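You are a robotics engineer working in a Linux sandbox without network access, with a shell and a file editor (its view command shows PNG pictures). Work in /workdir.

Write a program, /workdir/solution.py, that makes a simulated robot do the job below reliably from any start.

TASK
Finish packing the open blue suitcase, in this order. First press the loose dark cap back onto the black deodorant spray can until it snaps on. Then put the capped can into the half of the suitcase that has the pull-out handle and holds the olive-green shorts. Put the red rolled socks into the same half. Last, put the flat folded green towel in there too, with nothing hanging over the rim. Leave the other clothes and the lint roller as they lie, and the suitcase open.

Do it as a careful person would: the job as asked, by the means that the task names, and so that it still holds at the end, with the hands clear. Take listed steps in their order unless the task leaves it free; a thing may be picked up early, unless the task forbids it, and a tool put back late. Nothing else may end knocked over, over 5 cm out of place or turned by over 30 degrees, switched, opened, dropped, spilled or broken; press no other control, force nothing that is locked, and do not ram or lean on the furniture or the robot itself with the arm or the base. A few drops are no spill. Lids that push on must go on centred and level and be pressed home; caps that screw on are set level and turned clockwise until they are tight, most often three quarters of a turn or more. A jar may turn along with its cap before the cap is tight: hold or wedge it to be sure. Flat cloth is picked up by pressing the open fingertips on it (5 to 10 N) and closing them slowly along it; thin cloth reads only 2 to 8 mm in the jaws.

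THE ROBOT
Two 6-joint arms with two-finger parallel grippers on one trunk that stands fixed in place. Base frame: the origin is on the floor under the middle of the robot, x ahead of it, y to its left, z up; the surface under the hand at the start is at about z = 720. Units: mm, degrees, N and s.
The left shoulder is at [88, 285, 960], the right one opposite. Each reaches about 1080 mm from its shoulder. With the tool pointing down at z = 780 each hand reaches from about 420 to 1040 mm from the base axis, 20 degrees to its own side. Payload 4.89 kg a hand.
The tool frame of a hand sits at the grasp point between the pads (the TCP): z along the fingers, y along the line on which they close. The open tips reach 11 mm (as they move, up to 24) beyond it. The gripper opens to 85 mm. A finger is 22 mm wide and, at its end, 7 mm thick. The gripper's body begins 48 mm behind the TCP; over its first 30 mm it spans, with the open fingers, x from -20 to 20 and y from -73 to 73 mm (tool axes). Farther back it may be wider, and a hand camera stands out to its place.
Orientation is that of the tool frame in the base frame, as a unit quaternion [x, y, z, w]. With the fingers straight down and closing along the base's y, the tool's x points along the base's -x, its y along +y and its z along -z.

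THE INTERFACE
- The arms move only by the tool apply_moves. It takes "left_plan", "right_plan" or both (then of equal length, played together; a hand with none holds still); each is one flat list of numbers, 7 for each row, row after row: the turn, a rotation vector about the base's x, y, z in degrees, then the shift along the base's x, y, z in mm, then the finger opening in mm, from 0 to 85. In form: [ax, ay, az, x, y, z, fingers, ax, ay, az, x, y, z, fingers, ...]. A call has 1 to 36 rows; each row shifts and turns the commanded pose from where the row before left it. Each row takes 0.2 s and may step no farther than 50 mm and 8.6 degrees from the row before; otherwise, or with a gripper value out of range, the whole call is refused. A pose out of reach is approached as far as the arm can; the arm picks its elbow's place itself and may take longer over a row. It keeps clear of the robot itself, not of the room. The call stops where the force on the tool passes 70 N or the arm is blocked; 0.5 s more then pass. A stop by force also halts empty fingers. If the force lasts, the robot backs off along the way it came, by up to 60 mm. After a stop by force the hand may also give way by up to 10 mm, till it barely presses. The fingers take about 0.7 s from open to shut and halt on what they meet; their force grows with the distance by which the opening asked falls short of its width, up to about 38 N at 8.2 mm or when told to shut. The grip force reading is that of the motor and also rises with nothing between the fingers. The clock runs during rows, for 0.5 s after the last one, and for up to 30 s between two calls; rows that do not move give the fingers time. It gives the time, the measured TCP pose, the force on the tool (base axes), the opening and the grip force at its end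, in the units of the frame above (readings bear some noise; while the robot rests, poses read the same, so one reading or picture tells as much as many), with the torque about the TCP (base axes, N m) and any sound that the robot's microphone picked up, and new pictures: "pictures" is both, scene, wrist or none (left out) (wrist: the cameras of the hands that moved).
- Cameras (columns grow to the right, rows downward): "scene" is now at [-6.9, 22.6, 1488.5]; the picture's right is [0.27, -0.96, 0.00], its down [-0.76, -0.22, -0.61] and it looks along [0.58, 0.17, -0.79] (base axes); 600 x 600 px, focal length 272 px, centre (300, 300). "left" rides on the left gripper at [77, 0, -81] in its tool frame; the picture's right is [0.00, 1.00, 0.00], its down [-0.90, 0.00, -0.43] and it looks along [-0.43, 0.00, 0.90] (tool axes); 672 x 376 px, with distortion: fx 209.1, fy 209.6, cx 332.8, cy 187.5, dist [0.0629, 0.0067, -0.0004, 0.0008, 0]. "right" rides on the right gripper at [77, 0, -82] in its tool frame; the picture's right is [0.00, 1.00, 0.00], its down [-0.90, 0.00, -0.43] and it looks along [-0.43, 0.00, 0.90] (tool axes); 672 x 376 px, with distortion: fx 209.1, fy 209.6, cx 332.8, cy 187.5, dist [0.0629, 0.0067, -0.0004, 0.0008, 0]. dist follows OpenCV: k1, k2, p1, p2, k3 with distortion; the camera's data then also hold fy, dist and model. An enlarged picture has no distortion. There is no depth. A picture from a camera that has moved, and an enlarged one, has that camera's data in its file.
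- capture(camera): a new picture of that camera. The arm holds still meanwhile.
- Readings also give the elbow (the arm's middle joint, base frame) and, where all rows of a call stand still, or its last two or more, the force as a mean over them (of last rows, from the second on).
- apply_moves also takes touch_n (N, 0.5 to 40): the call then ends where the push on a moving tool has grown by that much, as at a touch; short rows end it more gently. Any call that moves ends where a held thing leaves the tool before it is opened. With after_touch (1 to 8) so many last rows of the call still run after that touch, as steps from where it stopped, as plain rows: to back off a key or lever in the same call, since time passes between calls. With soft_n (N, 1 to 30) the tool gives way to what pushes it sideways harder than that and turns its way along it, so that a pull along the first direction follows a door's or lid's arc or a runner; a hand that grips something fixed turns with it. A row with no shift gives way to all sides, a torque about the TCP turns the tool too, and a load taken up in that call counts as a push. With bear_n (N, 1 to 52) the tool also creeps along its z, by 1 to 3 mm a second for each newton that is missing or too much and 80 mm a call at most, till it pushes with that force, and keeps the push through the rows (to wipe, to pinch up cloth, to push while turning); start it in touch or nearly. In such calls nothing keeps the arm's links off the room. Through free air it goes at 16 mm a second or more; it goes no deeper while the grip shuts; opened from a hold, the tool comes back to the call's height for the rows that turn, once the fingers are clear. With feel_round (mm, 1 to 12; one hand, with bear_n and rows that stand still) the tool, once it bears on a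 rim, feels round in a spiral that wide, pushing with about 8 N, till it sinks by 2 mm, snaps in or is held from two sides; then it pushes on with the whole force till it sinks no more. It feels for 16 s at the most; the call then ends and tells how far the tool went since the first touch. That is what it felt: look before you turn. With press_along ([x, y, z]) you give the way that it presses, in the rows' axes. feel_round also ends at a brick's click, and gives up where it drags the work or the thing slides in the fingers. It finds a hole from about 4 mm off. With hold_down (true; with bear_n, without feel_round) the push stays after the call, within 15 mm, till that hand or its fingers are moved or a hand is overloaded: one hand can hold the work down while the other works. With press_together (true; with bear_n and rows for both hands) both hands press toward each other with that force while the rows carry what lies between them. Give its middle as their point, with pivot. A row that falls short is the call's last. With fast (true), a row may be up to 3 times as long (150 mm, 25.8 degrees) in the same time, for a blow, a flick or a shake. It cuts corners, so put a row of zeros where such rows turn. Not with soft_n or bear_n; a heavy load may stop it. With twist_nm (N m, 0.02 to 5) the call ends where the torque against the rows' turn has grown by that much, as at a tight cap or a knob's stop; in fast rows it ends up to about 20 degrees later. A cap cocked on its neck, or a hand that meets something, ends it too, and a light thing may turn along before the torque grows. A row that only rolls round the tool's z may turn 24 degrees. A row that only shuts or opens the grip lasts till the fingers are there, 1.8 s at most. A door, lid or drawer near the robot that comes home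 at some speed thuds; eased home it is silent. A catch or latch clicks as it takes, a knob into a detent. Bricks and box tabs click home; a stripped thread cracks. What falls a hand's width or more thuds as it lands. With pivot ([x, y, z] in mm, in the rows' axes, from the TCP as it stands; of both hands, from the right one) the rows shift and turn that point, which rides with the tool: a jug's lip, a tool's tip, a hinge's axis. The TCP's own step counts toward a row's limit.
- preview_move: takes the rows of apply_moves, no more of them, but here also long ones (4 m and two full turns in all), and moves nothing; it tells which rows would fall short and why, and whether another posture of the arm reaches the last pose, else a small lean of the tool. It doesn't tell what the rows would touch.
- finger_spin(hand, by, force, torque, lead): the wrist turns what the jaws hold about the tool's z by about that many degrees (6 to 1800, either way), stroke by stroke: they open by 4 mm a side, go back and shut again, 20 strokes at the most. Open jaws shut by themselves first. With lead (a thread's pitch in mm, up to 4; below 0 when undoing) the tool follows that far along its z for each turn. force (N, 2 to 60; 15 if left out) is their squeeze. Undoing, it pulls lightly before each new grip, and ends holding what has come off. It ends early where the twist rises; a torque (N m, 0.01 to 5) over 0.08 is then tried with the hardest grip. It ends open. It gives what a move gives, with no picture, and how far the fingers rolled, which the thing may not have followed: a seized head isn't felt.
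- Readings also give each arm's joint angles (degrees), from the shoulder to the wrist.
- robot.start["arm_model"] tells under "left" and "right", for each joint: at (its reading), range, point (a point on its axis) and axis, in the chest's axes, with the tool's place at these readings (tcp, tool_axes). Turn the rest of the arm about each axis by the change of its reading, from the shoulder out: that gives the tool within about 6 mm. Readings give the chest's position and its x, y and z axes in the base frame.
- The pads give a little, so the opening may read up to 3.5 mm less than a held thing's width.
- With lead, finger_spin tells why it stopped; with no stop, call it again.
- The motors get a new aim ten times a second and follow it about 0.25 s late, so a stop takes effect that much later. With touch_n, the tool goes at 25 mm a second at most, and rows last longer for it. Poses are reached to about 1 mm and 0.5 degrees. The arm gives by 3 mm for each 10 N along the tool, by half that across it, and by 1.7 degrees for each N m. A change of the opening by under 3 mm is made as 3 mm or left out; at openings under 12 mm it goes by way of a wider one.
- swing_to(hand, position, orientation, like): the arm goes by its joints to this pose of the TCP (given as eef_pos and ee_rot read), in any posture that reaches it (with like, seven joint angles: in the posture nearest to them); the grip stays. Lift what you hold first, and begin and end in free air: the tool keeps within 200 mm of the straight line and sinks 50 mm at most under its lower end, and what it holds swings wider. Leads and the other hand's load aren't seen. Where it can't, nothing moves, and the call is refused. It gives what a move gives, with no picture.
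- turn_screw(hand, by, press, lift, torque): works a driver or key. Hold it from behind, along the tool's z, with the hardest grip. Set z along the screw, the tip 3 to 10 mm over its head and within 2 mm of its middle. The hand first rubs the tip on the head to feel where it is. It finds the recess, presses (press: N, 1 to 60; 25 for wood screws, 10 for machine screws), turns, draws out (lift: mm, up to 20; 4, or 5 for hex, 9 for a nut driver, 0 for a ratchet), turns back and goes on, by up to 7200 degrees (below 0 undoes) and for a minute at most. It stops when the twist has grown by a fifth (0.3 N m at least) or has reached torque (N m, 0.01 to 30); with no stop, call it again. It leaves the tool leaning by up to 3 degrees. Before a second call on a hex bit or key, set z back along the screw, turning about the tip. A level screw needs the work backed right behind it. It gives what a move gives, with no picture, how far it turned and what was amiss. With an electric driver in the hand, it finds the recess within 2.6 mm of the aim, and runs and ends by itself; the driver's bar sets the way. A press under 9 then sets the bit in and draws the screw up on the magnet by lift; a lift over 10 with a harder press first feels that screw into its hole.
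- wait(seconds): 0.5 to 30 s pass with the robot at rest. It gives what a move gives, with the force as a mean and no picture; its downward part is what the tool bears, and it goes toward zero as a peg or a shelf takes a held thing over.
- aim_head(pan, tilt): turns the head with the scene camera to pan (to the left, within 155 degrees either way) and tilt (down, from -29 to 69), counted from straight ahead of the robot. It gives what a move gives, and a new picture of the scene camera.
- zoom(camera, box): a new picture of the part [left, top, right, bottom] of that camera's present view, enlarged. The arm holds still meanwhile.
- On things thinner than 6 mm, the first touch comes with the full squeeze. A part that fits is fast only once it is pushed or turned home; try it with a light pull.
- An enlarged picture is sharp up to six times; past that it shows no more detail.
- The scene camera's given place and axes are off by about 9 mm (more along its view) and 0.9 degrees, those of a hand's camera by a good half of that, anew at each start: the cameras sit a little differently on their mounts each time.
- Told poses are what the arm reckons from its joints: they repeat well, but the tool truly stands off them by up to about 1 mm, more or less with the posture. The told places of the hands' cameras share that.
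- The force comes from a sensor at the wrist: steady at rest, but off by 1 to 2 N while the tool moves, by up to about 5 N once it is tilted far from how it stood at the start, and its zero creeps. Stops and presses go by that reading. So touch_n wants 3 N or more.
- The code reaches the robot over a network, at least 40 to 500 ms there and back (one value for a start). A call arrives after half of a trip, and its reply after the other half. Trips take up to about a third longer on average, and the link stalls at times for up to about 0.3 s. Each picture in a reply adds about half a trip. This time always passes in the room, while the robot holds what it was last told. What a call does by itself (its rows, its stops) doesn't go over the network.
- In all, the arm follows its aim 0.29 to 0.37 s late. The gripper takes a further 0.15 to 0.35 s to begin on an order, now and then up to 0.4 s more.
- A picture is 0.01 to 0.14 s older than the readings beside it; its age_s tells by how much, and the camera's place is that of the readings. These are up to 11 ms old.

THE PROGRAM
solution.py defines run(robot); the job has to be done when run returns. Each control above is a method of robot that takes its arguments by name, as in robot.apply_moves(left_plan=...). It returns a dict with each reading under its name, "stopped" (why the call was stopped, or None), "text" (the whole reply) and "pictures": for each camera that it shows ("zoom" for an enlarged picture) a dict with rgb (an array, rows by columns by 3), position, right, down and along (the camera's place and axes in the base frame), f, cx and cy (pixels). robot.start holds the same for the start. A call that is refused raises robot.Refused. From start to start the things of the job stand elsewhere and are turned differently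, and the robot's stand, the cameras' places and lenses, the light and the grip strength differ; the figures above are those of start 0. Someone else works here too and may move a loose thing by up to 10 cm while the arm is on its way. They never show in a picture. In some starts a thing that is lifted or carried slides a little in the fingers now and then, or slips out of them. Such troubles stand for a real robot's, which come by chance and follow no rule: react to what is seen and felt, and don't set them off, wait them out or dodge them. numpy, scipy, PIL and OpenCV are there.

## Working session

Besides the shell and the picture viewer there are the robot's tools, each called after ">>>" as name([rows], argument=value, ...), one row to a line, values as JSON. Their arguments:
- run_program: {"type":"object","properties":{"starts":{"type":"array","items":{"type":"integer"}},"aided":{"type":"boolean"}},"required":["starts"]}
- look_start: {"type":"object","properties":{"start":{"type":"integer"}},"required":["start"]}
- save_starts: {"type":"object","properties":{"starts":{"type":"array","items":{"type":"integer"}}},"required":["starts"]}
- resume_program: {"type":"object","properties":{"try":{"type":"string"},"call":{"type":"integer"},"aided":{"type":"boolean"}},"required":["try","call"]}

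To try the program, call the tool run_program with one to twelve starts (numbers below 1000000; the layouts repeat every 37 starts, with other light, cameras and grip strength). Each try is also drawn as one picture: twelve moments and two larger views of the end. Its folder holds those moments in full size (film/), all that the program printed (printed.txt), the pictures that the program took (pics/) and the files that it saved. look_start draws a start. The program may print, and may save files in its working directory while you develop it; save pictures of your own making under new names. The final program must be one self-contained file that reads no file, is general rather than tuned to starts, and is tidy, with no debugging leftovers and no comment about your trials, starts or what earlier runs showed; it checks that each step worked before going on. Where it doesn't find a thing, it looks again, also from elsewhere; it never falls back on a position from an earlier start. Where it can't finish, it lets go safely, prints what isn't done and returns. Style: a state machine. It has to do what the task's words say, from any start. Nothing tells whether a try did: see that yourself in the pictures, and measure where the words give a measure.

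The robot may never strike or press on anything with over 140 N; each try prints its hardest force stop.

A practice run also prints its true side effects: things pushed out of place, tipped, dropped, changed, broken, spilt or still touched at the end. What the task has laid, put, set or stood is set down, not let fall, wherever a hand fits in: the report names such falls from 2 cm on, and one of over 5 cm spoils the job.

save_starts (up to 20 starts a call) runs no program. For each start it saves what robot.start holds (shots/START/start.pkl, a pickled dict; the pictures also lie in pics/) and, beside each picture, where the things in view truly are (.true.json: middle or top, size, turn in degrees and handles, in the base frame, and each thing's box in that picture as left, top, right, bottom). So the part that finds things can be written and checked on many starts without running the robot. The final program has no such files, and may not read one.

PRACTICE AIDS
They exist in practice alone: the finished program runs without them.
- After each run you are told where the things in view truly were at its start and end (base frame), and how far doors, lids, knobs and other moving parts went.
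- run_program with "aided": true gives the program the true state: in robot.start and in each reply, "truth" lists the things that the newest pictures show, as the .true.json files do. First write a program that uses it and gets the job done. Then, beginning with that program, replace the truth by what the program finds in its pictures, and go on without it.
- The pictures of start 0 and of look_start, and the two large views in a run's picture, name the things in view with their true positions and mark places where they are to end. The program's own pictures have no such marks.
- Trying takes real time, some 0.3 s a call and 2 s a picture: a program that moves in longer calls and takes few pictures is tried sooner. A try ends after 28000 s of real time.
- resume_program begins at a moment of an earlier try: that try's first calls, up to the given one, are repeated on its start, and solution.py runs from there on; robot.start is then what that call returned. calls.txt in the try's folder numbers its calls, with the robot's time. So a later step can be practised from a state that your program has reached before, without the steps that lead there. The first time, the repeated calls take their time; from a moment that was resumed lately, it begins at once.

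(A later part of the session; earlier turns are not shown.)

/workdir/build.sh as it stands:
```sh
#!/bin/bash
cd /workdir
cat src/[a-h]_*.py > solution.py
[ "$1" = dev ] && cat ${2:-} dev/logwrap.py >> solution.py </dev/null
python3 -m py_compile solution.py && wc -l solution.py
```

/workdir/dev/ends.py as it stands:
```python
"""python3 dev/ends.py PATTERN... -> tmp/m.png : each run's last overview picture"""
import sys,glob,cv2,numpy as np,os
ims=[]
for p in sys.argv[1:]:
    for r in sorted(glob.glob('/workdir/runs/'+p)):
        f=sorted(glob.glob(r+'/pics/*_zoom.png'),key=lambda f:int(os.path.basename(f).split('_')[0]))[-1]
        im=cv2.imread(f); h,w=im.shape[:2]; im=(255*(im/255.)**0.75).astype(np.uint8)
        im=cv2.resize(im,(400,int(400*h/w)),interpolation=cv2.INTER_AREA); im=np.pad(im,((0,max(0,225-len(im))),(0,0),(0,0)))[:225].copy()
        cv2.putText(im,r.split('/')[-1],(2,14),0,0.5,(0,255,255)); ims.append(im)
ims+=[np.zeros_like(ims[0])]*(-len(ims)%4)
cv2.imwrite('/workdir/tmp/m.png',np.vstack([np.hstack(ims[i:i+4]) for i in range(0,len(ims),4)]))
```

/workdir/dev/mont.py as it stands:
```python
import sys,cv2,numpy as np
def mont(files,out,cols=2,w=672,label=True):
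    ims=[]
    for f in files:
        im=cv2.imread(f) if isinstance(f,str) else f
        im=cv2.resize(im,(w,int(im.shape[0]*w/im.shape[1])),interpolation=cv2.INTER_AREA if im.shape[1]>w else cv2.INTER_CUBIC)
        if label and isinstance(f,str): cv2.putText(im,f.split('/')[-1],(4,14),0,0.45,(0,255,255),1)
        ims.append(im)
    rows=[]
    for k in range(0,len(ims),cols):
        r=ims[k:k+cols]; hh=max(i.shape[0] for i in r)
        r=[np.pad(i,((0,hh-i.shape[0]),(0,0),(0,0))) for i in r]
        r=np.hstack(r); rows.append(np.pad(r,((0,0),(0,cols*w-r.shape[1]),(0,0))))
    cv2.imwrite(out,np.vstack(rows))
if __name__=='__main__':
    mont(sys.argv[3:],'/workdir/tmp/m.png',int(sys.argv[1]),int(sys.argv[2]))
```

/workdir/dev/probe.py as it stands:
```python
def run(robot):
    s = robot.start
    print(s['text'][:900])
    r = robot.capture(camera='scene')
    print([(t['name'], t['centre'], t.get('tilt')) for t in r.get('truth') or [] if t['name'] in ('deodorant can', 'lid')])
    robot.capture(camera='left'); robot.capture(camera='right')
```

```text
truly, at the start (base frame, mm): deodorant can middle [298.0, 70.0, 797.0], turned 175.0 degrees; suitcase middle [562.0, -184.0, 780.0], turned -90.0 degrees; clean rolled socks middle [750.0, 70.0, 748.0]; folded towel middle [402.0, 600.0, 725.0], its own corners [[507.0, 752.0, 723.0], [499.0, 749.0, 729.0], [500.0, 451.0, 728.0], [503.0, 453.0, 723.0]], 53% lying open; baggage label middle [578.0, 18.0, 816.0], its own corners [[547.0, 17.0, 794.0], [618.0, 19.0, 798.0], [587.0, 18.0, 829.0], [564.0, 17.0, 835.0]], 24% lying open; lint roller middle [505.0, 158.0, 745.0], turned -86.0 degrees; grey lint roller roll middle [582.0, 163.0, 748.0], turned to -0.7 degrees (shut 0.0, open 360.0); dirt-bike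 t-shirt middle [589.0, 277.0, 726.0], its own corners (two of the hem, then the upper outer ends) [[279.0, 222.0, 731.0], [278.0, 219.0, 727.0], [778.0, 245.0, 725.0], [758.0, 372.0, 732.0]], the middle of its top edge [858.0, 324.0, 722.0], 51% lying open; olive shorts middle [381.0, -156.0, 770.0], its own corners (two of the hem, then the upper outer ends) [[308.0, -39.0, 792.0], [308.0, -257.0, 756.0], [466.0, -234.0, 747.0], [423.0, -24.0, 747.0]], the middle of its top edge [424.0, -155.0, 747.0], 27% lying open; suitcase pull handle middle [457.0, -198.0, 734.0], slid to 0.0 (shut 0.0, open 400.0); third lock dial middle [407.0, 2.0, 782.0], turned to 252.0 degrees (shut 0.0, open 324.0); second lock dial middle [392.0, 2.0, 782.0], turned to 72.0 degrees (shut 0.0, open 324.0); lid middle [400.0, 60.0, 741.0], turned -90.0 degrees; first lock dial middle [378.0, 2.0, 782.0], turned to 144.0 degrees (shut 0.0, open 324.0)
truly, at the end (base frame, mm): deodorant can middle [737.0, -214.0, 770.0], turned 0.0 degrees; suitcase middle [562.0, -184.0, 780.0], turned -90.0 degrees; clean rolled socks middle [742.0, -72.0, 774.0]; folded towel middle [593.0, -186.0, 756.0], its own corners [[667.0, -68.0, 749.0], [601.0, -73.0, 755.0], [695.0, -318.0, 749.0], [650.0, -261.0, 749.0]], 45% lying open; lock-side suitcase hook middle [405.0, -810.0, 815.0], turned to 90.0 degrees (shut 0.0, open 90.0); suitcase lid middle [562.0, -603.0, 750.0], turned to 180.0 degrees (shut 0.0, open 180.0)
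truly, parts that move: grey lint roller roll turns from 0 (shut) to 360 (open) degrees: -0.7 at the start, -0.7 to -0.7 on the way, -0.7 at the end; suitcase pull handle slides from 0 (shut) to 400 (open) mm: 0 at the start, 0 to 0 on the way, 0 at the end; third lock dial turns from 0 (shut) to 324 (open) degrees: 252 at the start, 252 to 252 on the way, 252 at the end; second lock dial turns from 0 (shut) to 324 (open) degrees: 72 at the start, 72 to 72 on the way, 72 at the end; first lock dial turns from 0 (shut) to 324 (open) degrees: 144 at the start, 144 to 144 on the way, 144 at the end; suitcase lid turns from 0 (shut) to 180 (open) degrees: 180 at the start, 180 to 180 on the way, 180 at the end; pull handle release button slides from 0 (shut) to 4 (open) mm: -0 at the start, -0 to -0 on the way, -0 at the end; back left wheel turns from 0 (shut) to 360 (open) degrees: -0 at the start, -0 to -0 on the way, -0 at the end

start 1103: the program ran to its end; ended at 249 s after 105 calls; force stops 0; side effects: none; picture: runs/062_start1103/film.png
truly, at the start (base frame, mm): deodorant can middle [326.0, 187.0, 797.0], turned -122.0 degrees; suitcase middle [562.0, -84.0, 780.0], turned -90.0 degrees; clean rolled socks middle [750.0, 170.0, 748.0]; folded towel middle [402.0, 700.0, 725.0], its own corners [[507.0, 852.0, 723.0], [499.0, 849.0, 729.0], [500.0, 551.0, 728.0], [503.0, 553.0, 723.0]], 53% lying open; olive shorts middle [381.0, -56.0, 770.0], its own corners (two of the hem, then the upper outer ends) [[308.0, 61.0, 792.0], [308.0, -157.0, 756.0], [466.0, -134.0, 747.0], [423.0, 76.0, 747.0]], the middle of its top edge [424.0, -55.0, 747.0], 27% lying open; baggage label middle [578.0, 118.0, 816.0], its own corners [[547.0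, 117.0, 794.0], [618.0, 119.0, 798.0], [587.0, 118.0, 829.0], [564.0, 117.0, 835.0]], 24% lying open; third lock dial middle [407.0, 102.0, 782.0], turned to 252.0 degrees (shut 0.0, open 324.0); second lock dial middle [392.0, 102.0, 782.0], turned to 72.0 degrees (shut 0.0, open 324.0); suitcase pull handle middle [457.0, -98.0, 734.0], slid to 0.0 (shut 0.0, open 400.0); dirt-bike t-shirt middle [589.0, 377.0, 726.0], its own corners (two of the hem, then the upper outer ends) [[279.0, 322.0, 731.0], [278.0, 319.0, 727.0], [778.0, 345.0, 725.0], [758.0, 472.0, 732.0]], the middle of its top edge [858.0, 424.0, 722.0], 51% lying open; flower-print t-shirt middle [766.0, 711.0, 739.0], its own corners (two of the hem, then the upper outer ends) [[791.0, 747.0, 727.0], [638.0, 786.0, 761.0], [675.0, 667.0, 742.0], [923.0, 737.0, 732.0]], the middle of its top edge [910.0, 647.0, 722.0], 22% lying open; pull handle release button middle [275.0, -98.0, 734.0], slid to -0.0 (shut 0.0, open 4.0)
truly, at the end (base frame, mm): deodorant can middle [734.0, -123.0, 770.0], turned 0.0 degrees; suitcase middle [562.0, -84.0, 780.0], turned -90.0 degrees; clean rolled socks middle [740.0, 32.0, 774.0]; folded towel middle [589.0, -81.0, 757.0], its own corners [[644.0, 38.0, 749.0], [687.0, 58.0, 749.0], [702.0, -192.0, 749.0], [677.0, -209.0, 749.0]], 46% lying open; lock-side suitcase hook middle [405.0, -710.0, 815.0], turned to 90.0 degrees (shut 0.0, open 90.0); suitcase lid middle [562.0, -503.0, 750.0], turned to 180.0 degrees (shut 0.0, open 180.0); wheel-side suitcase hook middle [760.0, -710.0, 815.0], turned to 90.0 degrees (shut 0.0, open 90.0)
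truly, parts that move: third lock dial turns from 0 (shut) to 324 (open) degrees: 252 at the start, 252 to 252 on the way, 252 at the end; second lock dial turns from 0 (shut) to 324 (open) degrees: 72 at the start, 72 to 72 on the way, 72 at the end; suitcase pull handle slides from 0 (shut) to 400 (open) mm: 0 at the start, 0 to 0 on the way, 0 at the end; pull handle release button slides from 0 (shut) to 4 (open) mm: -0 at the start, -0 to -0 on the way, -0 at the end; suitcase lid turns from 0 (shut) to 180 (open) degrees: 180 at the start, 180 to 180 on the way, 180 at the end; grey lint roller roll turns from 0 (shut) to 360 (open) degrees: -0.7 at the start, -0.7 to -0.7 on the way, -0.7 at the end; first lock dial turns from 0 (shut) to 324 (open) degrees: 144 at the start, 144 to 144 on the way, 144 at the end; back left castor turns from 0 (shut) to 360 (open) degrees: 2.2 at the start, 2.2 to 2.3 on the way, 2.3 at the end

start 1104: the program ran to its end; ended at 288 s after 129 calls; force stops 0; side effects: none; picture: runs/062_start1104/film.png
truly, at the start (base frame, mm): deodorant can middle [335.0, 171.0, 797.0], turned 15.0 degrees; suitcase middle [561.0, -84.0, 780.0], turned -90.0 degrees; clean rolled socks middle [750.0, 170.0, 748.0]; folded towel middle [402.0, 700.0, 725.0], its own corners [[507.0, 851.0, 723.0], [499.0, 849.0, 729.0], [500.0, 551.0, 728.0], [503.0, 553.0, 723.0]], 53% lying open; baggage label middle [578.0, 117.0, 816.0], its own corners [[547.0, 116.0, 794.0], [618.0, 119.0, 798.0], [587.0, 117.0, 829.0], [564.0, 117.0, 835.0]], 24% lying open; olive shorts middle [381.0, -56.0, 770.0], its own corners (two of the hem, then the upper outer ends) [[308.0, 61.0, 792.0], [308.0, -157.0, 756.0], [466.0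, -134.0, 747.0], [423.0, 76.0, 747.0]], the middle of its top edge [424.0, -55.0, 747.0], 27% lying open; suitcase pull handle middle [457.0, -98.0, 734.0], slid to 0.0 (shut 0.0, open 400.0); dirt-bike t-shirt middle [589.0, 377.0, 726.0], its own corners (two of the hem, then the upper outer ends) [[279.0, 322.0, 731.0], [278.0, 319.0, 727.0], [778.0, 345.0, 725.0], [758.0, 472.0, 732.0]], the middle of its top edge [858.0, 423.0, 722.0], 51% lying open; grey lint roller roll middle [582.0, 263.0, 748.0], turned to -0.7 degrees (shut 0.0, open 360.0); lid middle [400.0, 160.0, 741.0], turned -90.0 degrees; flower-print t-shirt middle [766.0, 710.0, 739.0], its own corners (two of the hem, then the upper outer ends) [[791.0, 747.0, 727.0], [638.0, 786.0, 761.0], [675.0, 667.0, 742.0], [923.0, 737.0, 732.0]], the middle of its top edge [910.0, 647.0, 722.0], 22% lying open; lint roller middle [506.0, 258.0, 745.0], turned -86.0 degrees; pull handle release button middle [275.0, -98.0, 734.0], slid to -0.0 (shut 0.0, open 4.0); back left castor middle [852.0, 61.0, 754.0], turned to 2.2 degrees (shut 0.0, open 360.0); back left wheel middle [872.0, 51.0, 754.0], turned to -0.0 degrees (shut 0.0, open 360.0)
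truly, at the end (base frame, mm): deodorant can middle [726.0, -113.0, 770.0], turned 180.0 degrees; suitcase middle [561.0, -84.0, 780.0], turned -90.0 degrees; clean rolled socks middle [741.0, 29.0, 774.0]; folded towel middle [588.0, -87.0, 759.0], its own corners [[668.0, -25.0, 749.0], [681.0, 72.0, 749.0], [706.0, -210.0, 775.0], [637.0, -156.0, 749.0]], 47% lying open; lock-side suitcase hook middle [405.0, -710.0, 815.0], turned to 90.0 degrees (shut 0.0, open 90.0); suitcase lid middle [562.0, -503.0, 750.0], turned to 180.0 degrees (shut 0.0, open 180.0); wheel-side suitcase hook middle [760.0, -710.0, 815.0], turned to 90.0 degrees (shut 0.0, open 90.0)
truly, parts that move: suitcase pull handle slides from 0 (shut) to 400 (open) mm: 0 at the start, 0 to 0 on the way, 0 at the end; grey lint roller roll turns from 0 (shut) to 360 (open) degrees: -0.7 at the start, -0.7 to -0.7 on the way, -0.7 at the end; pull handle release button slides from 0 (shut) to 4 (open) mm: -0 at the start, -0 to -0 on the way, -0 at the end; back left castor turns from 0 (shut) to 360 (open) degrees: 2.2 at the start, 2.2 to 2.3 on the way, 2.3 at the end; back left wheel turns from 0 (shut) to 360 (open) degrees: -0 at the start, -0 to -0 on the way, -0 at the end; suitcase lid turns from 0 (shut) to 180 (open) degrees: 180 at the start, 180 to 180 on the way, 180 at the end; first lock dial turns from 0 (shut) to 324 (open) degrees: 144 at the start, 144 to 144 on the way, 144 at the end; second lock dial turns from 0 (shut) to 324 (open) degrees: 72 at the start, 72 to 72 on the way, 72 at the end
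TAKE_TOWEL: the fingers did not pinch enough of the towel

start 1105: the program ran to its end; ended at 259 s after 115 calls; force stops 0; side effects: none; picture: runs/062_start1105/film.png
truly, at the start (base frame, mm): deodorant can middle [388.0, 127.0, 797.0], turned 1.0 degrees; suitcase middle [612.0, -134.0, 780.0], turned -90.0 degrees; clean rolled socks middle [800.0, 120.0, 748.0]; folded towel middle [452.0, 650.0, 725.0], its own corners [[557.0, 802.0, 723.0], [549.0, 799.0, 729.0], [550.0, 501.0, 728.0], [553.0, 503.0, 723.0]], 53% lying open; lint roller middle [555.0, 208.0, 745.0], turned -86.0 degrees; grey lint roller roll middle [632.0, 213.0, 748.0], turned to -0.7 degrees (shut 0.0, open 360.0); dirt-bike t-shirt middle [639.0, 327.0, 726.0], its own corners (two of the hem, then the upper outer ends) [[329.0, 272.0, 731.0], [328.0, 269.0, 727.0], [828.0, 295.0, 725.0], [808.0, 422.0, 732.0]], the middle of its top edge [908.0, 374.0, 722.0], 51% lying open; olive shorts middle [431.0, -106.0, 770.0], its own corners (two of the hem, then the upper outer ends) [[358.0, 11.0, 792.0], [358.0, -207.0, 756.0], [516.0, -184.0, 747.0], [473.0, 26.0, 747.0]], the middle of its top edge [474.0, -105.0, 747.0], 27% lying open; baggage label middle [628.0, 68.0, 816.0], its own corners [[597.0, 67.0, 794.0], [668.0, 69.0, 798.0], [637.0, 68.0, 829.0], [614.0, 67.0, 835.0]], 24% lying open; suitcase pull handle middle [507.0, -148.0, 734.0], slid to 0.0 (shut 0.0, open 400.0); third lock dial middle [457.0, 52.0, 782.0], turned to 252.0 degrees (shut 0.0, open 324.0); second lock dial middle [442.0, 52.0, 782.0], turned to 72.0 degrees (shut 0.0, open 324.0); first lock dial middle [428.0, 52.0, 782.0], turned to 144.0 degrees (shut 0.0, open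 324.0); lid middle [450.0, 110.0, 741.0], turned -90.0 degrees
truly, at the end (base frame, mm): deodorant can middle [788.0, -160.0, 770.0], turned 180.0 degrees; suitcase middle [612.0, -134.0, 780.0], turned -90.0 degrees; clean rolled socks middle [791.0, -18.0, 774.0]; folded towel middle [631.0, -137.0, 757.0], its own corners [[734.0, -74.0, 749.0], [715.0, 19.0, 749.0], [760.0, -197.0, 749.0], [682.0, -295.0, 749.0]], 47% lying open; lock-side suitcase hook middle [455.0, -760.0, 815.0], turned to 90.0 degrees (shut 0.0, open 90.0); suitcase lid middle [612.0, -553.0, 750.0], turned to 180.0 degrees (shut 0.0, open 180.0)
truly, parts that move: grey lint roller roll turns from 0 (shut) to 360 (open) degrees: -0.7 at the start, -0.7 to -0.7 on the way, -0.7 at the end; suitcase pull handle slides from 0 (shut) to 400 (open) mm: 0 at the start, 0 to 0 on the way, 0 at the end; third lock dial turns from 0 (shut) to 324 (open) degrees: 252 at the start, 252 to 252 on the way, 252 at the end; second lock dial turns from 0 (shut) to 324 (open) degrees: 72 at the start, 72 to 72 on the way, 72 at the end; first lock dial turns from 0 (shut) to 324 (open) degrees: 144 at the start, 144 to 144 on the way, 144 at the end; suitcase lid turns from 0 (shut) to 180 (open) degrees: 180 at the start, 180 to 180 on the way, 180 at the end; pull handle release button slides from 0 (shut) to 4 (open) mm: -0 at the start, -0 to -0 on the way, -0 at the end; back left castor turns from 0 (shut) to 360 (open) degrees: 2.3 at the start, 2.3 to 2.3 on the way, 2.3 at the end

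start 1106: the program ran to its end; ended at 236 s after 109 calls; force stops 0; side effects: none; picture: runs/062_start1106/film.png
truly, at the start (base frame, mm): deodorant can middle [281.0, 187.0, 797.0], turned -28.0 degrees; suitcase middle [511.0, -84.0, 780.0], turned -90.0 degrees; clean rolled socks middle [700.0, 170.0, 748.0]; folded towel middle [352.0, 700.0, 725.0], its own corners [[457.0, 851.0, 723.0], [449.0, 849.0, 729.0], [450.0, 551.0, 728.0], [453.0, 553.0, 723.0]], 53% lying open; baggage label middle [528.0, 117.0, 816.0], its own corners [[497.0, 116.0, 794.0], [568.0, 119.0, 798.0], [537.0, 117.0, 829.0], [514.0, 117.0, 835.0]], 24% lying open; dirt-bike t-shirt middle [539.0, 377.0, 726.0], its own corners (two of the hem, then the upper outer ends) [[229.0, 322.0, 731.0], [228.0, 319.0, 727.0], [728.0, 345.0, 725.0], [708.0, 472.0, 732.0]], the middle of its top edge [808.0, 423.0, 722.0], 51% lying open; suitcase pull handle middle [407.0, -98.0, 734.0], slid to 0.0 (shut 0.0, open 400.0); olive shorts middle [331.0, -56.0, 770.0], its own corners (two of the hem, then the upper outer ends) [[258.0, 61.0, 792.0], [258.0, -157.0, 756.0], [416.0, -134.0, 747.0], [373.0, 76.0, 747.0]], the middle of its top edge [374.0, -55.0, 747.0], 27% lying open; flower-print t-shirt middle [716.0, 710.0, 739.0], its own corners (two of the hem, then the upper outer ends) [[741.0, 747.0, 727.0], [588.0, 786.0, 761.0], [625.0, 667.0, 742.0], [873.0, 737.0, 732.0]], the middle of its top edge [860.0, 647.0, 722.0], 22% lying open; grey lint roller roll middle [532.0, 263.0, 748.0], turned to -0.7 degrees (shut 0.0, open 360.0); back left castor middle [802.0, 61.0, 754.0], turned to 2.2 degrees (shut 0.0, open 360.0); back left wheel middle [822.0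, 51.0, 754.0], turned to -0.0 degrees (shut 0.0, open 360.0); lint roller middle [456.0, 258.0, 745.0], turned -86.0 degrees; trousers middle [718.0, 810.0, 769.0], its own corners (two of the hem, then the upper outer ends) [[580.0, 672.0, 786.0], [757.0, 638.0, 801.0], [800.0, 846.0, 740.0], [599.0, 942.0, 735.0]], the middle of its top edge [750.0, 884.0, 769.0], 21% lying open
truly, at the end (base frame, mm): deodorant can middle [688.0, -113.0, 770.0], turned -180.0 degrees; suitcase middle [511.0, -84.0, 780.0], turned -90.0 degrees; clean rolled socks middle [695.0, 29.0, 774.0]; folded towel middle [542.0, -78.0, 755.0], its own corners [[614.0, 71.0, 749.0], [631.0, 40.0, 752.0], [658.0, -194.0, 752.0], [638.0, -225.0, 749.0]], 48% lying open; lock-side suitcase hook middle [355.0, -710.0, 815.0], turned to 90.0 degrees (shut 0.0, open 90.0); suitcase lid middle [512.0, -503.0, 750.0], turned to 180.0 degrees (shut 0.0, open 180.0); wheel-side suitcase hook middle [710.0, -710.0, 815.0], turned to 90.0 degrees (shut 0.0, open 90.0)
truly, parts that move: suitcase pull handle slides from 0 (shut) to 400 (open) mm: 0 at the start, 0 to 0 on the way, 0 at the end; grey lint roller roll turns from 0 (shut) to 360 (open) degrees: -0.7 at the start, -0.7 to -0.7 on the way, -0.7 at the end; back left castor turns from 0 (shut) to 360 (open) degrees: 2.2 at the start, 2.2 to 2.3 on the way, 2.3 at the end; back left wheel turns from 0 (shut) to 360 (open) degrees: -0 at the start, -0 to -0 on the way, -0 at the end; suitcase lid turns from 0 (shut) to 180 (open) degrees: 180 at the start, 180 to 180 on the way, 180 at the end; pull handle release button slides from 0 (shut) to 4 (open) mm: -0 at the start, -0 to -0 on the way, -0 at the end; first lock dial turns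 from 0 (shut) to 324 (open) degrees: 144 at the start, 144 to 144 on the way, 144 at the end; second lock dial turns from 0 (shut) to 324 (open) degrees: 72 at the start, 72 to 72 on the way, 72 at the end
```

```bash
cd /workdir; python3 dev/ends.py '062*' && cp tmp/m.png tmp/ends062.png; sed -n 52,108p runs/062_start1095/calls.txt | awk '{printf "%s:%s%s  ", $1,$2,substr($4,1,1)}'; echo; ls runs/062_start1095/pics | grep png | tr '\n' ' '; cat runs/062_start1095/printed.txt
```

```text
52:103.5a  53:103.8z  54:108.6a  55:110.5a  56:112.9a  57:115.4a  58:121.9a  59:123.3a  60:126.0a  61:129.6a  62:131.1a  63:133.3a  64:139.9a  65:140.2z  66:149.0a  67:149.3z  68:153.9a  69:154.2z  70:159.2a  71:161.0a  72:163.3a  73:165.1a  74:166.9a  75:168.0a  76:170.2a  77:170.5z  78:174.9a  79:175.2z  80:179.6a  81:179.8z  82:184.9a  83:187.3a  84:189.6a  85:191.8a  86:193.1a  87:194.7a  88:197.7a  89:203.0a  90:204.6a  91:207.1a  92:213.8a  93:214.0z  94:221.4a  95:221.7z  96:226.2a  97:226.5z  98:228.1a  99:228.4z  100:233.1a  101:233.4z  102:238.5a  103:240.2a  104:242.6a  105:244.7a  106:250.9a  107:252.3a  108:254.8a  
000_left.png 000_right.png 000_scene.png 004_zoom.png 005_zoom.png 008_zoom.png 010_zoom.png 013_zoom.png 015_zoom.png 017_zoom.png 020_zoom.png 023_zoom.png 025_zoom.png 028_zoom.png 030_zoom.png 032_zoom.png 035_zoom.png 043_zoom.png 052_zoom.png 063_zoom.png 066_zoom.png 068_zoom.png 085_zoom.png 088_zoom.png 090_zoom.png 100_zoom.png 102_zoom.png 105_zoom.png 120_zoom.png 122_zoom.png 125_zoom.png 127_zoom.png 129_zoom.png 144_zoom.png 146_zoom.png 148_zoom.png 150_zoom.png 154_zoom.png 168_zoom.png PACK_CAN: the can slipped out of the fingers
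PACK_CAN: the can slipped out of the fingers
```

View /workdir/tmp/ends062.png

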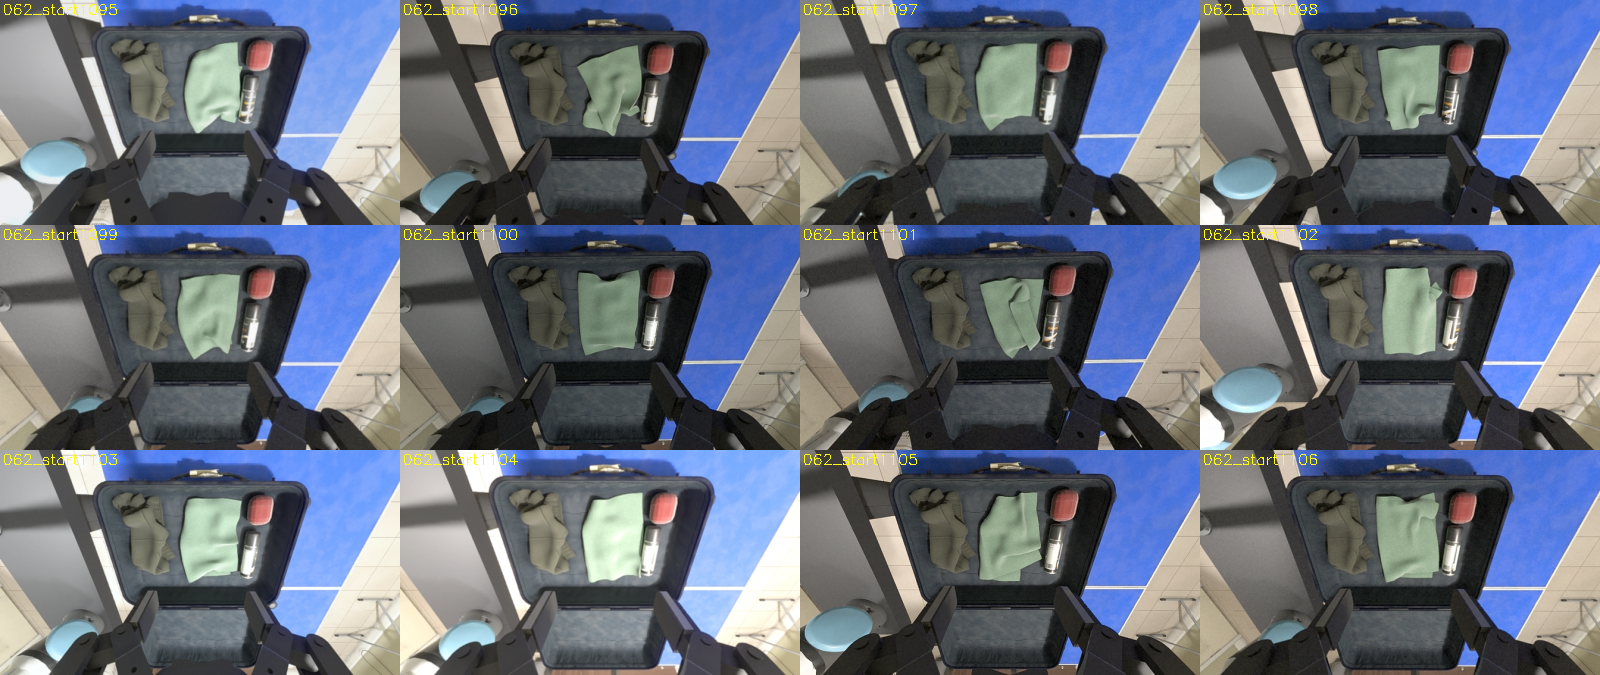

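```bash
cd /workdir && P=runs/062_start1095/pics; python3 dev/mont.py 4 400 $P/068_zoom.png $P/085_zoom.png $P/088_zoom.png $P/090_zoom.png $P/100_zoom.png $P/102_zoom.png $P/105_zoom.png $P/120_zoom.png; cp dev/probe.py solution.py
```

```text
(no output)
```

View /workdir/tmp/m.png

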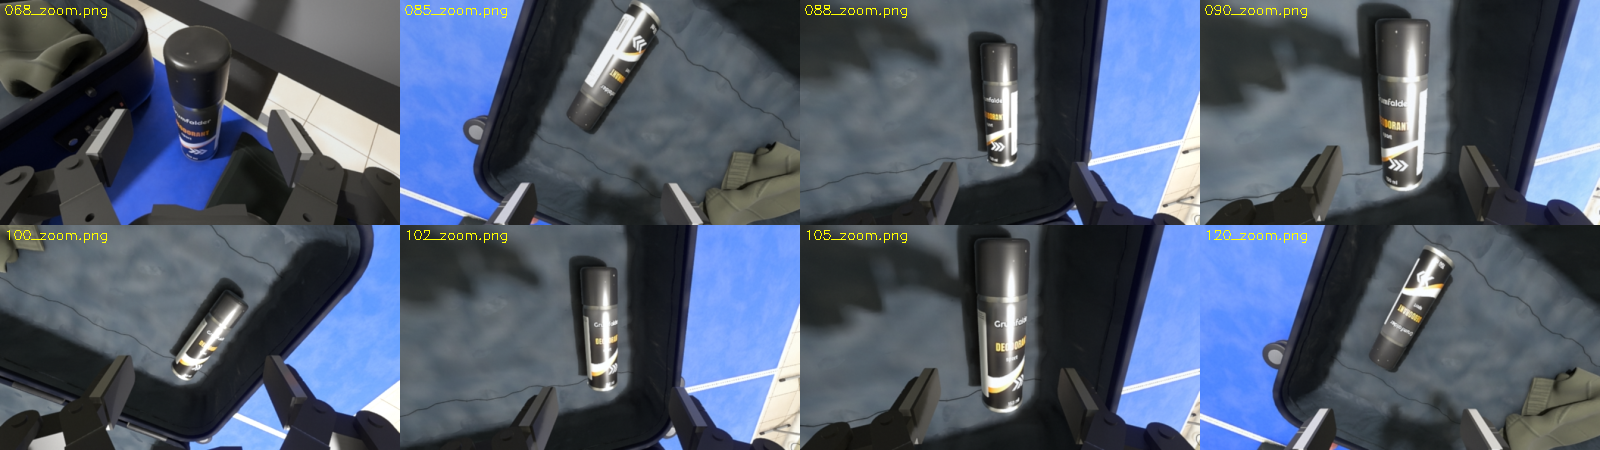

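>>> resume_program(try="062_start1095", call=61)

```text
start 1095: the program ran to its end; ended at 131 s after 3 calls; force stops 0; side effects: deodorant is still touched; picture: runs/063_start1095/film.png
truly, at the start (base frame, mm): deodorant can middle [327.0, 88.0, 797.0], turned 107.0 degrees; suitcase middle [561.0, -184.0, 780.0], turned -90.0 degrees; clean rolled socks middle [750.0, 70.0, 748.0]; folded towel middle [402.0, 600.0, 725.0], its own corners [[507.0, 751.0, 723.0], [499.0, 749.0, 729.0], [500.0, 451.0, 728.0], [503.0, 453.0, 723.0]], 53% lying open; dirt-bike t-shirt middle [589.0, 277.0, 726.0], its own corners (two of the hem, then the upper outer ends) [[279.0, 222.0, 731.0], [278.0, 219.0, 727.0], [778.0, 245.0, 725.0], [758.0, 372.0, 732.0]], the middle of its top edge [858.0, 323.0, 722.0], 51% lying open; grey lint roller roll middle [582.0, 163.0, 748.0], turned to -0.7 degrees (shut 0.0, open 360.0); suitcase pull handle middle [457.0, -198.0, 734.0], slid to 0.0 (shut 0.0, open 400.0); lint roller middle [505.0, 158.0, 745.0], turned -86.0 degrees; olive shorts middle [381.0, -156.0, 770.0], its own corners (two of the hem, then the upper outer ends) [[308.0, -39.0, 792.0], [308.0, -257.0, 756.0], [466.0, -234.0, 747.0], [423.0, -24.0, 747.0]], the middle of its top edge [424.0, -155.0, 747.0], 27% lying open; baggage label middle [578.0, 17.0, 816.0], its own corners [[547.0, 16.0, 794.0], [618.0, 19.0, 798.0], [587.0, 17.0, 829.0], [564.0, 17.0, 835.0]], 24% lying open; lid inner wheel middle [872.0, -455.0, 754.0], turned to 0.0 degrees (shut 0.0, open 360.0); suitcase lid middle [562.0, -603.0, 750.0], turned to 180.0 degrees (shut 0.0, open 180.0)
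truly, at the end (base frame, mm): deodorant can middle [729.0, -235.0, 770.0], turned -4.0 degrees; suitcase middle [561.0, -184.0, 780.0], turned -90.0 degrees; clean rolled socks middle [750.0, 70.0, 748.0]; folded towel middle [402.0, 600.0, 725.0], its own corners [[507.0, 751.0, 723.0], [499.0, 749.0, 729.0], [500.0, 451.0, 728.0], [503.0, 453.0, 723.0]], 53% lying open; lid middle [734.0, -168.0, 770.0], turned 176.0 degrees; suitcase pull handle middle [457.0, -198.0, 734.0], slid to 0.0 (shut 0.0, open 400.0); lock-side suitcase hook middle [405.0, -810.0, 815.0], turned to 90.0 degrees (shut 0.0, open 90.0); olive shorts middle [381.0, -156.0, 770.0], its own corners (two of the hem, then the upper outer ends) [[308.0, -39.0, 792.0], [308.0, -257.0, 756.0], [466.0, -234.0, 747.0], [423.0, -24.0, 747.0]], the middle of its top edge [424.0, -155.0, 747.0], 27% lying open; suitcase lid middle [562.0, -603.0, 750.0], turned to 180.0 degrees (shut 0.0, open 180.0); lint roller middle [505.0, 158.0, 745.0], turned -86.0 degrees
truly, parts that move: grey lint roller roll turns from 0 (shut) to 360 (open) degrees: -0.7 at the start, -0.7 to -0.7 on the way, -0.7 at the end; suitcase pull handle slides from 0 (shut) to 400 (open) mm: 0 at the start, 0 to 0 on the way, 0 at the end; lid inner wheel turns from 0 (shut) to 360 (open) degrees: 0 at the start, 0 to 0 on the way, 0 at the end; suitcase lid turns from 0 (shut) to 180 (open) degrees: 180 at the start, 180 to 180 on the way, 180 at the end; pull handle release button slides from 0 (shut) to 4 (open) mm: -0 at the start, -0 to -0 on the way, -0 at the end; back left castor turns from 0 (shut) to 360 (open) degrees: 2.2 at the start, 2.2 to 2.3 on the way, 2.3 at the end; back left wheel turns from 0 (shut) to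 360 (open) degrees: -0 at the start, -0 to -0 on the way, -0 at the end; lock-side suitcase hook turns from 0 (shut) to 90 (open) degrees: 90 at the start, 90 to 90 on the way, 90 at the end
t: 129.6
left_eef_pos: [730.6, -205.7, 811.1]
left_ee_rot: [0.694, 0.687, -0.154, 0.153]
left_contact_force: [-0.2, 0.4, 1.7]
left_moment: [-0.09, -0.03, 0.0]
left_gripper_width: 33.7
left_grasp_force: 2.1
left_joint angles: [28.8, 63.0, 0.0, 48.6, 124.1, 68.1, -59.4]
left_elbow: [388.2, 231.1, 1153.1]
right_eef_pos: [429.8, -639.7, 1099.9]
right_ee_rot: [0.0, 1.0, 0.0, 0.0]
right_contact_force: [-0.8, 0.1, 0.0]
right_moment: [0.0, -0.11, -0.01]
right_gripper_width: 85.1
right_grasp_force: 0.1
right_joint angles: [-48.8, -11.1, 0.0, 106.2, 95.2, 90.0, -48.8]
right_elbow: [11.9, -354.0, 1377.0]
left joints allow a turn about the tool's z of: [110.0, -230.0]
chest position: [-0.1, 0.0, 960.0]
chest axes: [[1.0, 0.0, 0.0001], [0.0, 1.0, 0.0], [-0.0001, 0.0, 1.0]]
head pan, tilt: [13.1, 54.3]
stopped in row 13 (left hand): the held thing left the tool; the commanded pose is now the measured 
[]
```

>>> resume_program(try="062_start1095", call=74)

```text
start 1095: the program ran to its end; ended at 171 s after 3 calls; force stops 0; side effects: none; picture: runs/064_start1095/film.png
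truly, at the start (base frame, mm): deodorant can middle [327.0, 88.0, 797.0], turned 107.0 degrees; suitcase middle [561.0, -184.0, 780.0], turned -90.0 degrees; clean rolled socks middle [750.0, 70.0, 748.0]; folded towel middle [402.0, 600.0, 725.0], its own corners [[507.0, 751.0, 723.0], [499.0, 749.0, 729.0], [500.0, 451.0, 728.0], [503.0, 453.0, 723.0]], 53% lying open; dirt-bike t-shirt middle [589.0, 277.0, 726.0], its own corners (two of the hem, then the upper outer ends) [[279.0, 222.0, 731.0], [278.0, 219.0, 727.0], [778.0, 245.0, 725.0], [758.0, 372.0, 732.0]], the middle of its top edge [858.0, 323.0, 722.0], 51% lying open; grey lint roller roll middle [582.0, 163.0, 748.0], turned to -0.7 degrees (shut 0.0, open 360.0); suitcase pull handle middle [457.0, -198.0, 734.0], slid to 0.0 (shut 0.0, open 400.0); lint roller middle [505.0, 158.0, 745.0], turned -86.0 degrees; olive shorts middle [381.0, -156.0, 770.0], its own corners (two of the hem, then the upper outer ends) [[308.0, -39.0, 792.0], [308.0, -257.0, 756.0], [466.0, -234.0, 747.0], [423.0, -24.0, 747.0]], the middle of its top edge [424.0, -155.0, 747.0], 27% lying open; baggage label middle [578.0, 17.0, 816.0], its own corners [[547.0, 16.0, 794.0], [618.0, 19.0, 798.0], [587.0, 17.0, 829.0], [564.0, 17.0, 835.0]], 24% lying open; lid inner wheel middle [872.0, -455.0, 754.0], turned to 0.0 degrees (shut 0.0, open 360.0); suitcase lid middle [562.0, -603.0, 750.0], turned to 180.0 degrees (shut 0.0, open 180.0)
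truly, at the end (base frame, mm): deodorant can middle [746.0, -220.0, 770.0], turned -15.0 degrees; suitcase middle [561.0, -184.0, 780.0], turned -90.0 degrees; clean rolled socks middle [750.0, 70.0, 748.0]; folded towel middle [402.0, 600.0, 725.0], its own corners [[507.0, 751.0, 723.0], [499.0, 749.0, 729.0], [500.0, 451.0, 728.0], [503.0, 453.0, 723.0]], 53% lying open; lid middle [764.0, -155.0, 770.0], turned 165.0 degrees; back right wheel middle [872.0, -345.0, 753.0], turned to 0.0 degrees (shut 0.0, open 360.0); lock-side suitcase hook middle [405.0, -810.0, 815.0], turned to 90.0 degrees (shut 0.0, open 90.0); suitcase pull handle middle [457.0, -198.0, 734.0], slid to 0.0 (shut 0.0, open 400.0); suitcase lid middle [562.0, -603.0, 750.0], turned to 180.0 degrees (shut 0.0, open 180.0); olive shorts middle [381.0, -156.0, 770.0], its own corners (two of the hem, then the upper outer ends) [[308.0, -39.0, 792.0], [308.0, -257.0, 756.0], [466.0, -234.0, 747.0], [423.0, -24.0, 747.0]], the middle of its top edge [424.0, -155.0, 747.0], 27% lying open
truly, parts that move: grey lint roller roll turns from 0 (shut) to 360 (open) degrees: -0.7 at the start, -0.7 to -0.7 on the way, -0.7 at the end; suitcase pull handle slides from 0 (shut) to 400 (open) mm: 0 at the start, 0 to 0 on the way, 0 at the end; lid inner wheel turns from 0 (shut) to 360 (open) degrees: 0 at the start, 0 to 0 on the way, 0 at the end; suitcase lid turns from 0 (shut) to 180 (open) degrees: 180 at the start, 180 to 180 on the way, 180 at the end; lock-side suitcase hook turns from 0 (shut) to 90 (open) degrees: 90 at the start, 90 to 90 on the way, 90 at the end; pull handle release button slides from 0 (shut) to 4 (open) mm: -0 at the start, -0 to -0 on the way, -0 at the end; back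 right wheel turns from 0 (shut) to 360 (open) degrees: 0 at the start, 0 to 0 on the way, 0 at the end
t: 169.2
left_eef_pos: [719.7, -226.1, 957.0]
left_ee_rot: [0.726, 0.676, 0.089, 0.093]
left_contact_force: [0.6, 0.1, 0.3]
left_mean force: [0.77, 0.24, -0.29]
left_moment: [-0.01, 0.12, -0.03]
left_gripper_width: 48.4
left_grasp_force: 0.1
left_joint angles: [38.3, 62.7, 0.0, 25.1, 100.1, 98.4, -56.7]
left_elbow: [351.9, 180.9, 1154.9]
right_eef_pos: [430.0, -639.8, 1100.1]
right_ee_rot: [0.0, 1.0, 0.0, 0.0]
right_contact_force: [-0.2, 0.2, -0.2]
right_mean force: [-0.23, 0.24, -0.11]
right_moment: [-0.02, -0.04, 0.01]
right_gripper_width: 85.1
right_grasp_force: 0.1
right_joint angles: [-48.8, -11.1, 0.0, 106.2, 95.2, 90.0, -48.8]
right_elbow: [11.8, -354.0, 1377.1]
left joints allow a turn about the tool's z of: [110.0, -230.0]
chest position: [-0.0, 0.0, 960.0]
chest axes: [[1.0, 0.0, 0.0], [0.0, 1.0, 0.0], [0.0, 0.0, 1.0]]
head pan, tilt: [13.1, 54.3]
heard: thud, thud
[]
```

```bash
cd /workdir && cat > solution.py <<'EOF'
def run(robot):
    s = robot.start
    print({k: s.get(k) for k in ("t", "left_eef_pos", "left_gripper_width", "left_contact_force", "stopped")})
    print([l for l in s["text"].splitlines() if l.startswith("heard")])
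EOF
```

```text
(no output)
```

>>> resume_program(try="062_start1095", call=89)

```text
start 1095: the program ran to its end; ended at 205 s after 0 calls; force stops 0; side effects: deodorant is still touched; picture: runs/065_start1095/film.png
truly, at the start (base frame, mm): deodorant can middle [327.0, 88.0, 797.0], turned 107.0 degrees; suitcase middle [561.0, -184.0, 780.0], turned -90.0 degrees; clean rolled socks middle [750.0, 70.0, 748.0]; folded towel middle [402.0, 600.0, 725.0], its own corners [[507.0, 751.0, 723.0], [499.0, 749.0, 729.0], [500.0, 451.0, 728.0], [503.0, 453.0, 723.0]], 53% lying open; dirt-bike t-shirt middle [589.0, 277.0, 726.0], its own corners (two of the hem, then the upper outer ends) [[279.0, 222.0, 731.0], [278.0, 219.0, 727.0], [778.0, 245.0, 725.0], [758.0, 372.0, 732.0]], the middle of its top edge [858.0, 323.0, 722.0], 51% lying open; grey lint roller roll middle [582.0, 163.0, 748.0], turned to -0.7 degrees (shut 0.0, open 360.0); suitcase pull handle middle [457.0, -198.0, 734.0], slid to 0.0 (shut 0.0, open 400.0); lint roller middle [505.0, 158.0, 745.0], turned -86.0 degrees; olive shorts middle [381.0, -156.0, 770.0], its own corners (two of the hem, then the upper outer ends) [[308.0, -39.0, 792.0], [308.0, -257.0, 756.0], [466.0, -234.0, 747.0], [423.0, -24.0, 747.0]], the middle of its top edge [424.0, -155.0, 747.0], 27% lying open; baggage label middle [578.0, 17.0, 816.0], its own corners [[547.0, 16.0, 794.0], [618.0, 19.0, 798.0], [587.0, 17.0, 829.0], [564.0, 17.0, 835.0]], 24% lying open; lid inner wheel middle [872.0, -455.0, 754.0], turned to 0.0 degrees (shut 0.0, open 360.0); suitcase lid middle [562.0, -603.0, 750.0], turned to 180.0 degrees (shut 0.0, open 180.0)
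truly, at the end (base frame, mm): deodorant can middle [728.0, -204.0, 770.0], turned -1.0 degrees; suitcase middle [561.0, -184.0, 780.0], turned -90.0 degrees; clean rolled socks middle [750.0, 70.0, 748.0]; folded towel middle [402.0, 600.0, 725.0], its own corners [[507.0, 751.0, 723.0], [499.0, 749.0, 729.0], [500.0, 451.0, 728.0], [503.0, 453.0, 723.0]], 53% lying open; lid middle [728.0, -137.0, 770.0], turned 179.0 degrees; back right wheel middle [872.0, -345.0, 753.0], turned to 0.0 degrees (shut 0.0, open 360.0); suitcase pull handle middle [457.0, -198.0, 734.0], slid to 0.0 (shut 0.0, open 400.0); lock-side suitcase hook middle [405.0, -810.0, 815.0], turned to 90.0 degrees (shut 0.0, open 90.0); olive shorts middle [381.0, -156.0, 770.0], its own corners (two of the hem, then the upper outer ends) [[308.0, -39.0, 792.0], [308.0, -257.0, 756.0], [466.0, -234.0, 747.0], [423.0, -24.0, 747.0]], the middle of its top edge [424.0, -155.0, 747.0], 27% lying open; suitcase lid middle [562.0, -603.0, 750.0], turned to 180.0 degrees (shut 0.0, open 180.0); pull handle release button middle [275.0, -198.0, 734.0], slid to -0.0 (shut 0.0, open 4.0)
truly, parts that move: grey lint roller roll turns from 0 (shut) to 360 (open) degrees: -0.7 at the start, -0.7 to -0.7 on the way, -0.7 at the end; suitcase pull handle slides from 0 (shut) to 400 (open) mm: 0 at the start, 0 to 0 on the way, 0 at the end; lid inner wheel turns from 0 (shut) to 360 (open) degrees: 0 at the start, 0 to 0 on the way, 0 at the end; suitcase lid turns from 0 (shut) to 180 (open) degrees: 180 at the start, 180 to 180 on the way, 180 at the end; back right wheel turns from 0 (shut) to 360 (open) degrees: 0 at the start, 0 to 0 on the way, 0 at the end; lock-side suitcase hook turns from 0 (shut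) to 90 (open) degrees: 90 at the start, 90 to 90 on the way, 90 at the end; pull handle release button slides from 0 (shut) to 4 (open) mm: -0 at the start, -0 to -0 on the way, -0 at the end
{'t': 205.2, 'left_eef_pos': [719.9, -205.4, 797.2], 'left_gripper_width': 44.4, 'left_contact_force': [1.0, 0.3, 1.3], 'stopped': "stopped in row 23 (left hand): the force on the tool changed by as much as was asked; the commanded pose now lies on the row's line, as far along as the tool got"}
[]
```

>>> resume_program(try="062_start1095", call=92)

```text
start 1095: the program ran to its end; ended at 216 s after 0 calls; force stops 0; side effects: none; picture: runs/066_start1095/film.png
truly, at the start (base frame, mm): deodorant can middle [327.0, 88.0, 797.0], turned 107.0 degrees; suitcase middle [561.0, -184.0, 780.0], turned -90.0 degrees; clean rolled socks middle [750.0, 70.0, 748.0]; folded towel middle [402.0, 600.0, 725.0], its own corners [[507.0, 751.0, 723.0], [499.0, 749.0, 729.0], [500.0, 451.0, 728.0], [503.0, 453.0, 723.0]], 53% lying open; dirt-bike t-shirt middle [589.0, 277.0, 726.0], its own corners (two of the hem, then the upper outer ends) [[279.0, 222.0, 731.0], [278.0, 219.0, 727.0], [778.0, 245.0, 725.0], [758.0, 372.0, 732.0]], the middle of its top edge [858.0, 323.0, 722.0], 51% lying open; grey lint roller roll middle [582.0, 163.0, 748.0], turned to -0.7 degrees (shut 0.0, open 360.0); suitcase pull handle middle [457.0, -198.0, 734.0], slid to 0.0 (shut 0.0, open 400.0); lint roller middle [505.0, 158.0, 745.0], turned -86.0 degrees; olive shorts middle [381.0, -156.0, 770.0], its own corners (two of the hem, then the upper outer ends) [[308.0, -39.0, 792.0], [308.0, -257.0, 756.0], [466.0, -234.0, 747.0], [423.0, -24.0, 747.0]], the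 middle of its top edge [424.0, -155.0, 747.0], 27% lying open; baggage label middle [578.0, 17.0, 816.0], its own corners [[547.0, 16.0, 794.0], [618.0, 19.0, 798.0], [587.0, 17.0, 829.0], [564.0, 17.0, 835.0]], 24% lying open; lid inner wheel middle [872.0, -455.0, 754.0], turned to 0.0 degrees (shut 0.0, open 360.0); suitcase lid middle [562.0, -603.0, 750.0], turned to 180.0 degrees (shut 0.0, open 180.0)
truly, at the end (base frame, mm): deodorant can middle [723.0, -204.0, 770.0], turned 0.0 degrees; suitcase middle [561.0, -184.0, 780.0], turned -90.0 degrees; clean rolled socks middle [750.0, 70.0, 748.0]; folded towel middle [402.0, 600.0, 725.0], its own corners [[507.0, 751.0, 723.0], [499.0, 749.0, 729.0], [500.0, 451.0, 728.0], [503.0, 453.0, 723.0]], 53% lying open; lid middle [724.0, -136.0, 770.0], turned 180.0 degrees; lock-side suitcase hook middle [405.0, -810.0, 815.0], turned to 90.0 degrees (shut 0.0, open 90.0); suitcase pull handle middle [457.0, -198.0, 734.0], slid to 0.0 (shut 0.0, open 400.0); suitcase lid middle [562.0, -603.0, 750.0], turned to 180.0 degrees (shut 0.0, open 180.0); olive shorts middle [381.0, -156.0, 770.0], its own corners (two of the hem, then the upper outer ends) [[308.0, -39.0, 792.0], [308.0, -257.0, 756.0], [466.0, -234.0, 747.0], [423.0, -24.0, 747.0]], the middle of its top edge [424.0, -155.0, 747.0], 27% lying open; lint roller middle [505.0, 158.0, 745.0], turned -86.0 degrees
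truly, parts that move: grey lint roller roll turns from 0 (shut) to 360 (open) degrees: -0.7 at the start, -0.7 to -0.7 on the way, -0.7 at the end; suitcase pull handle slides from 0 (shut) to 400 (open) mm: 0 at the start, 0 to 0 on the way, 0 at the end; lid inner wheel turns from 0 (shut) to 360 (open) degrees: 0 at the start, 0 to 0 on the way, 0 at the end; suitcase lid turns from 0 (shut) to 180 (open) degrees: 180 at the start, 180 to 180 on the way, 180 at the end; lock-side suitcase hook turns from 0 (shut) to 90 (open) degrees: 90 at the start, 90 to 90 on the way, 90 at the end; pull handle release button slides from 0 (shut) to 4 (open) mm: -0 at the start, -0 to -0 on the way, -0 at the end
{'t': 215.8, 'left_eef_pos': [697.6, -160.7, 990.9], 'left_gripper_width': 84.7, 'left_contact_force': [0.0, -0.3, 0.0], 'stopped': None}
[]
```

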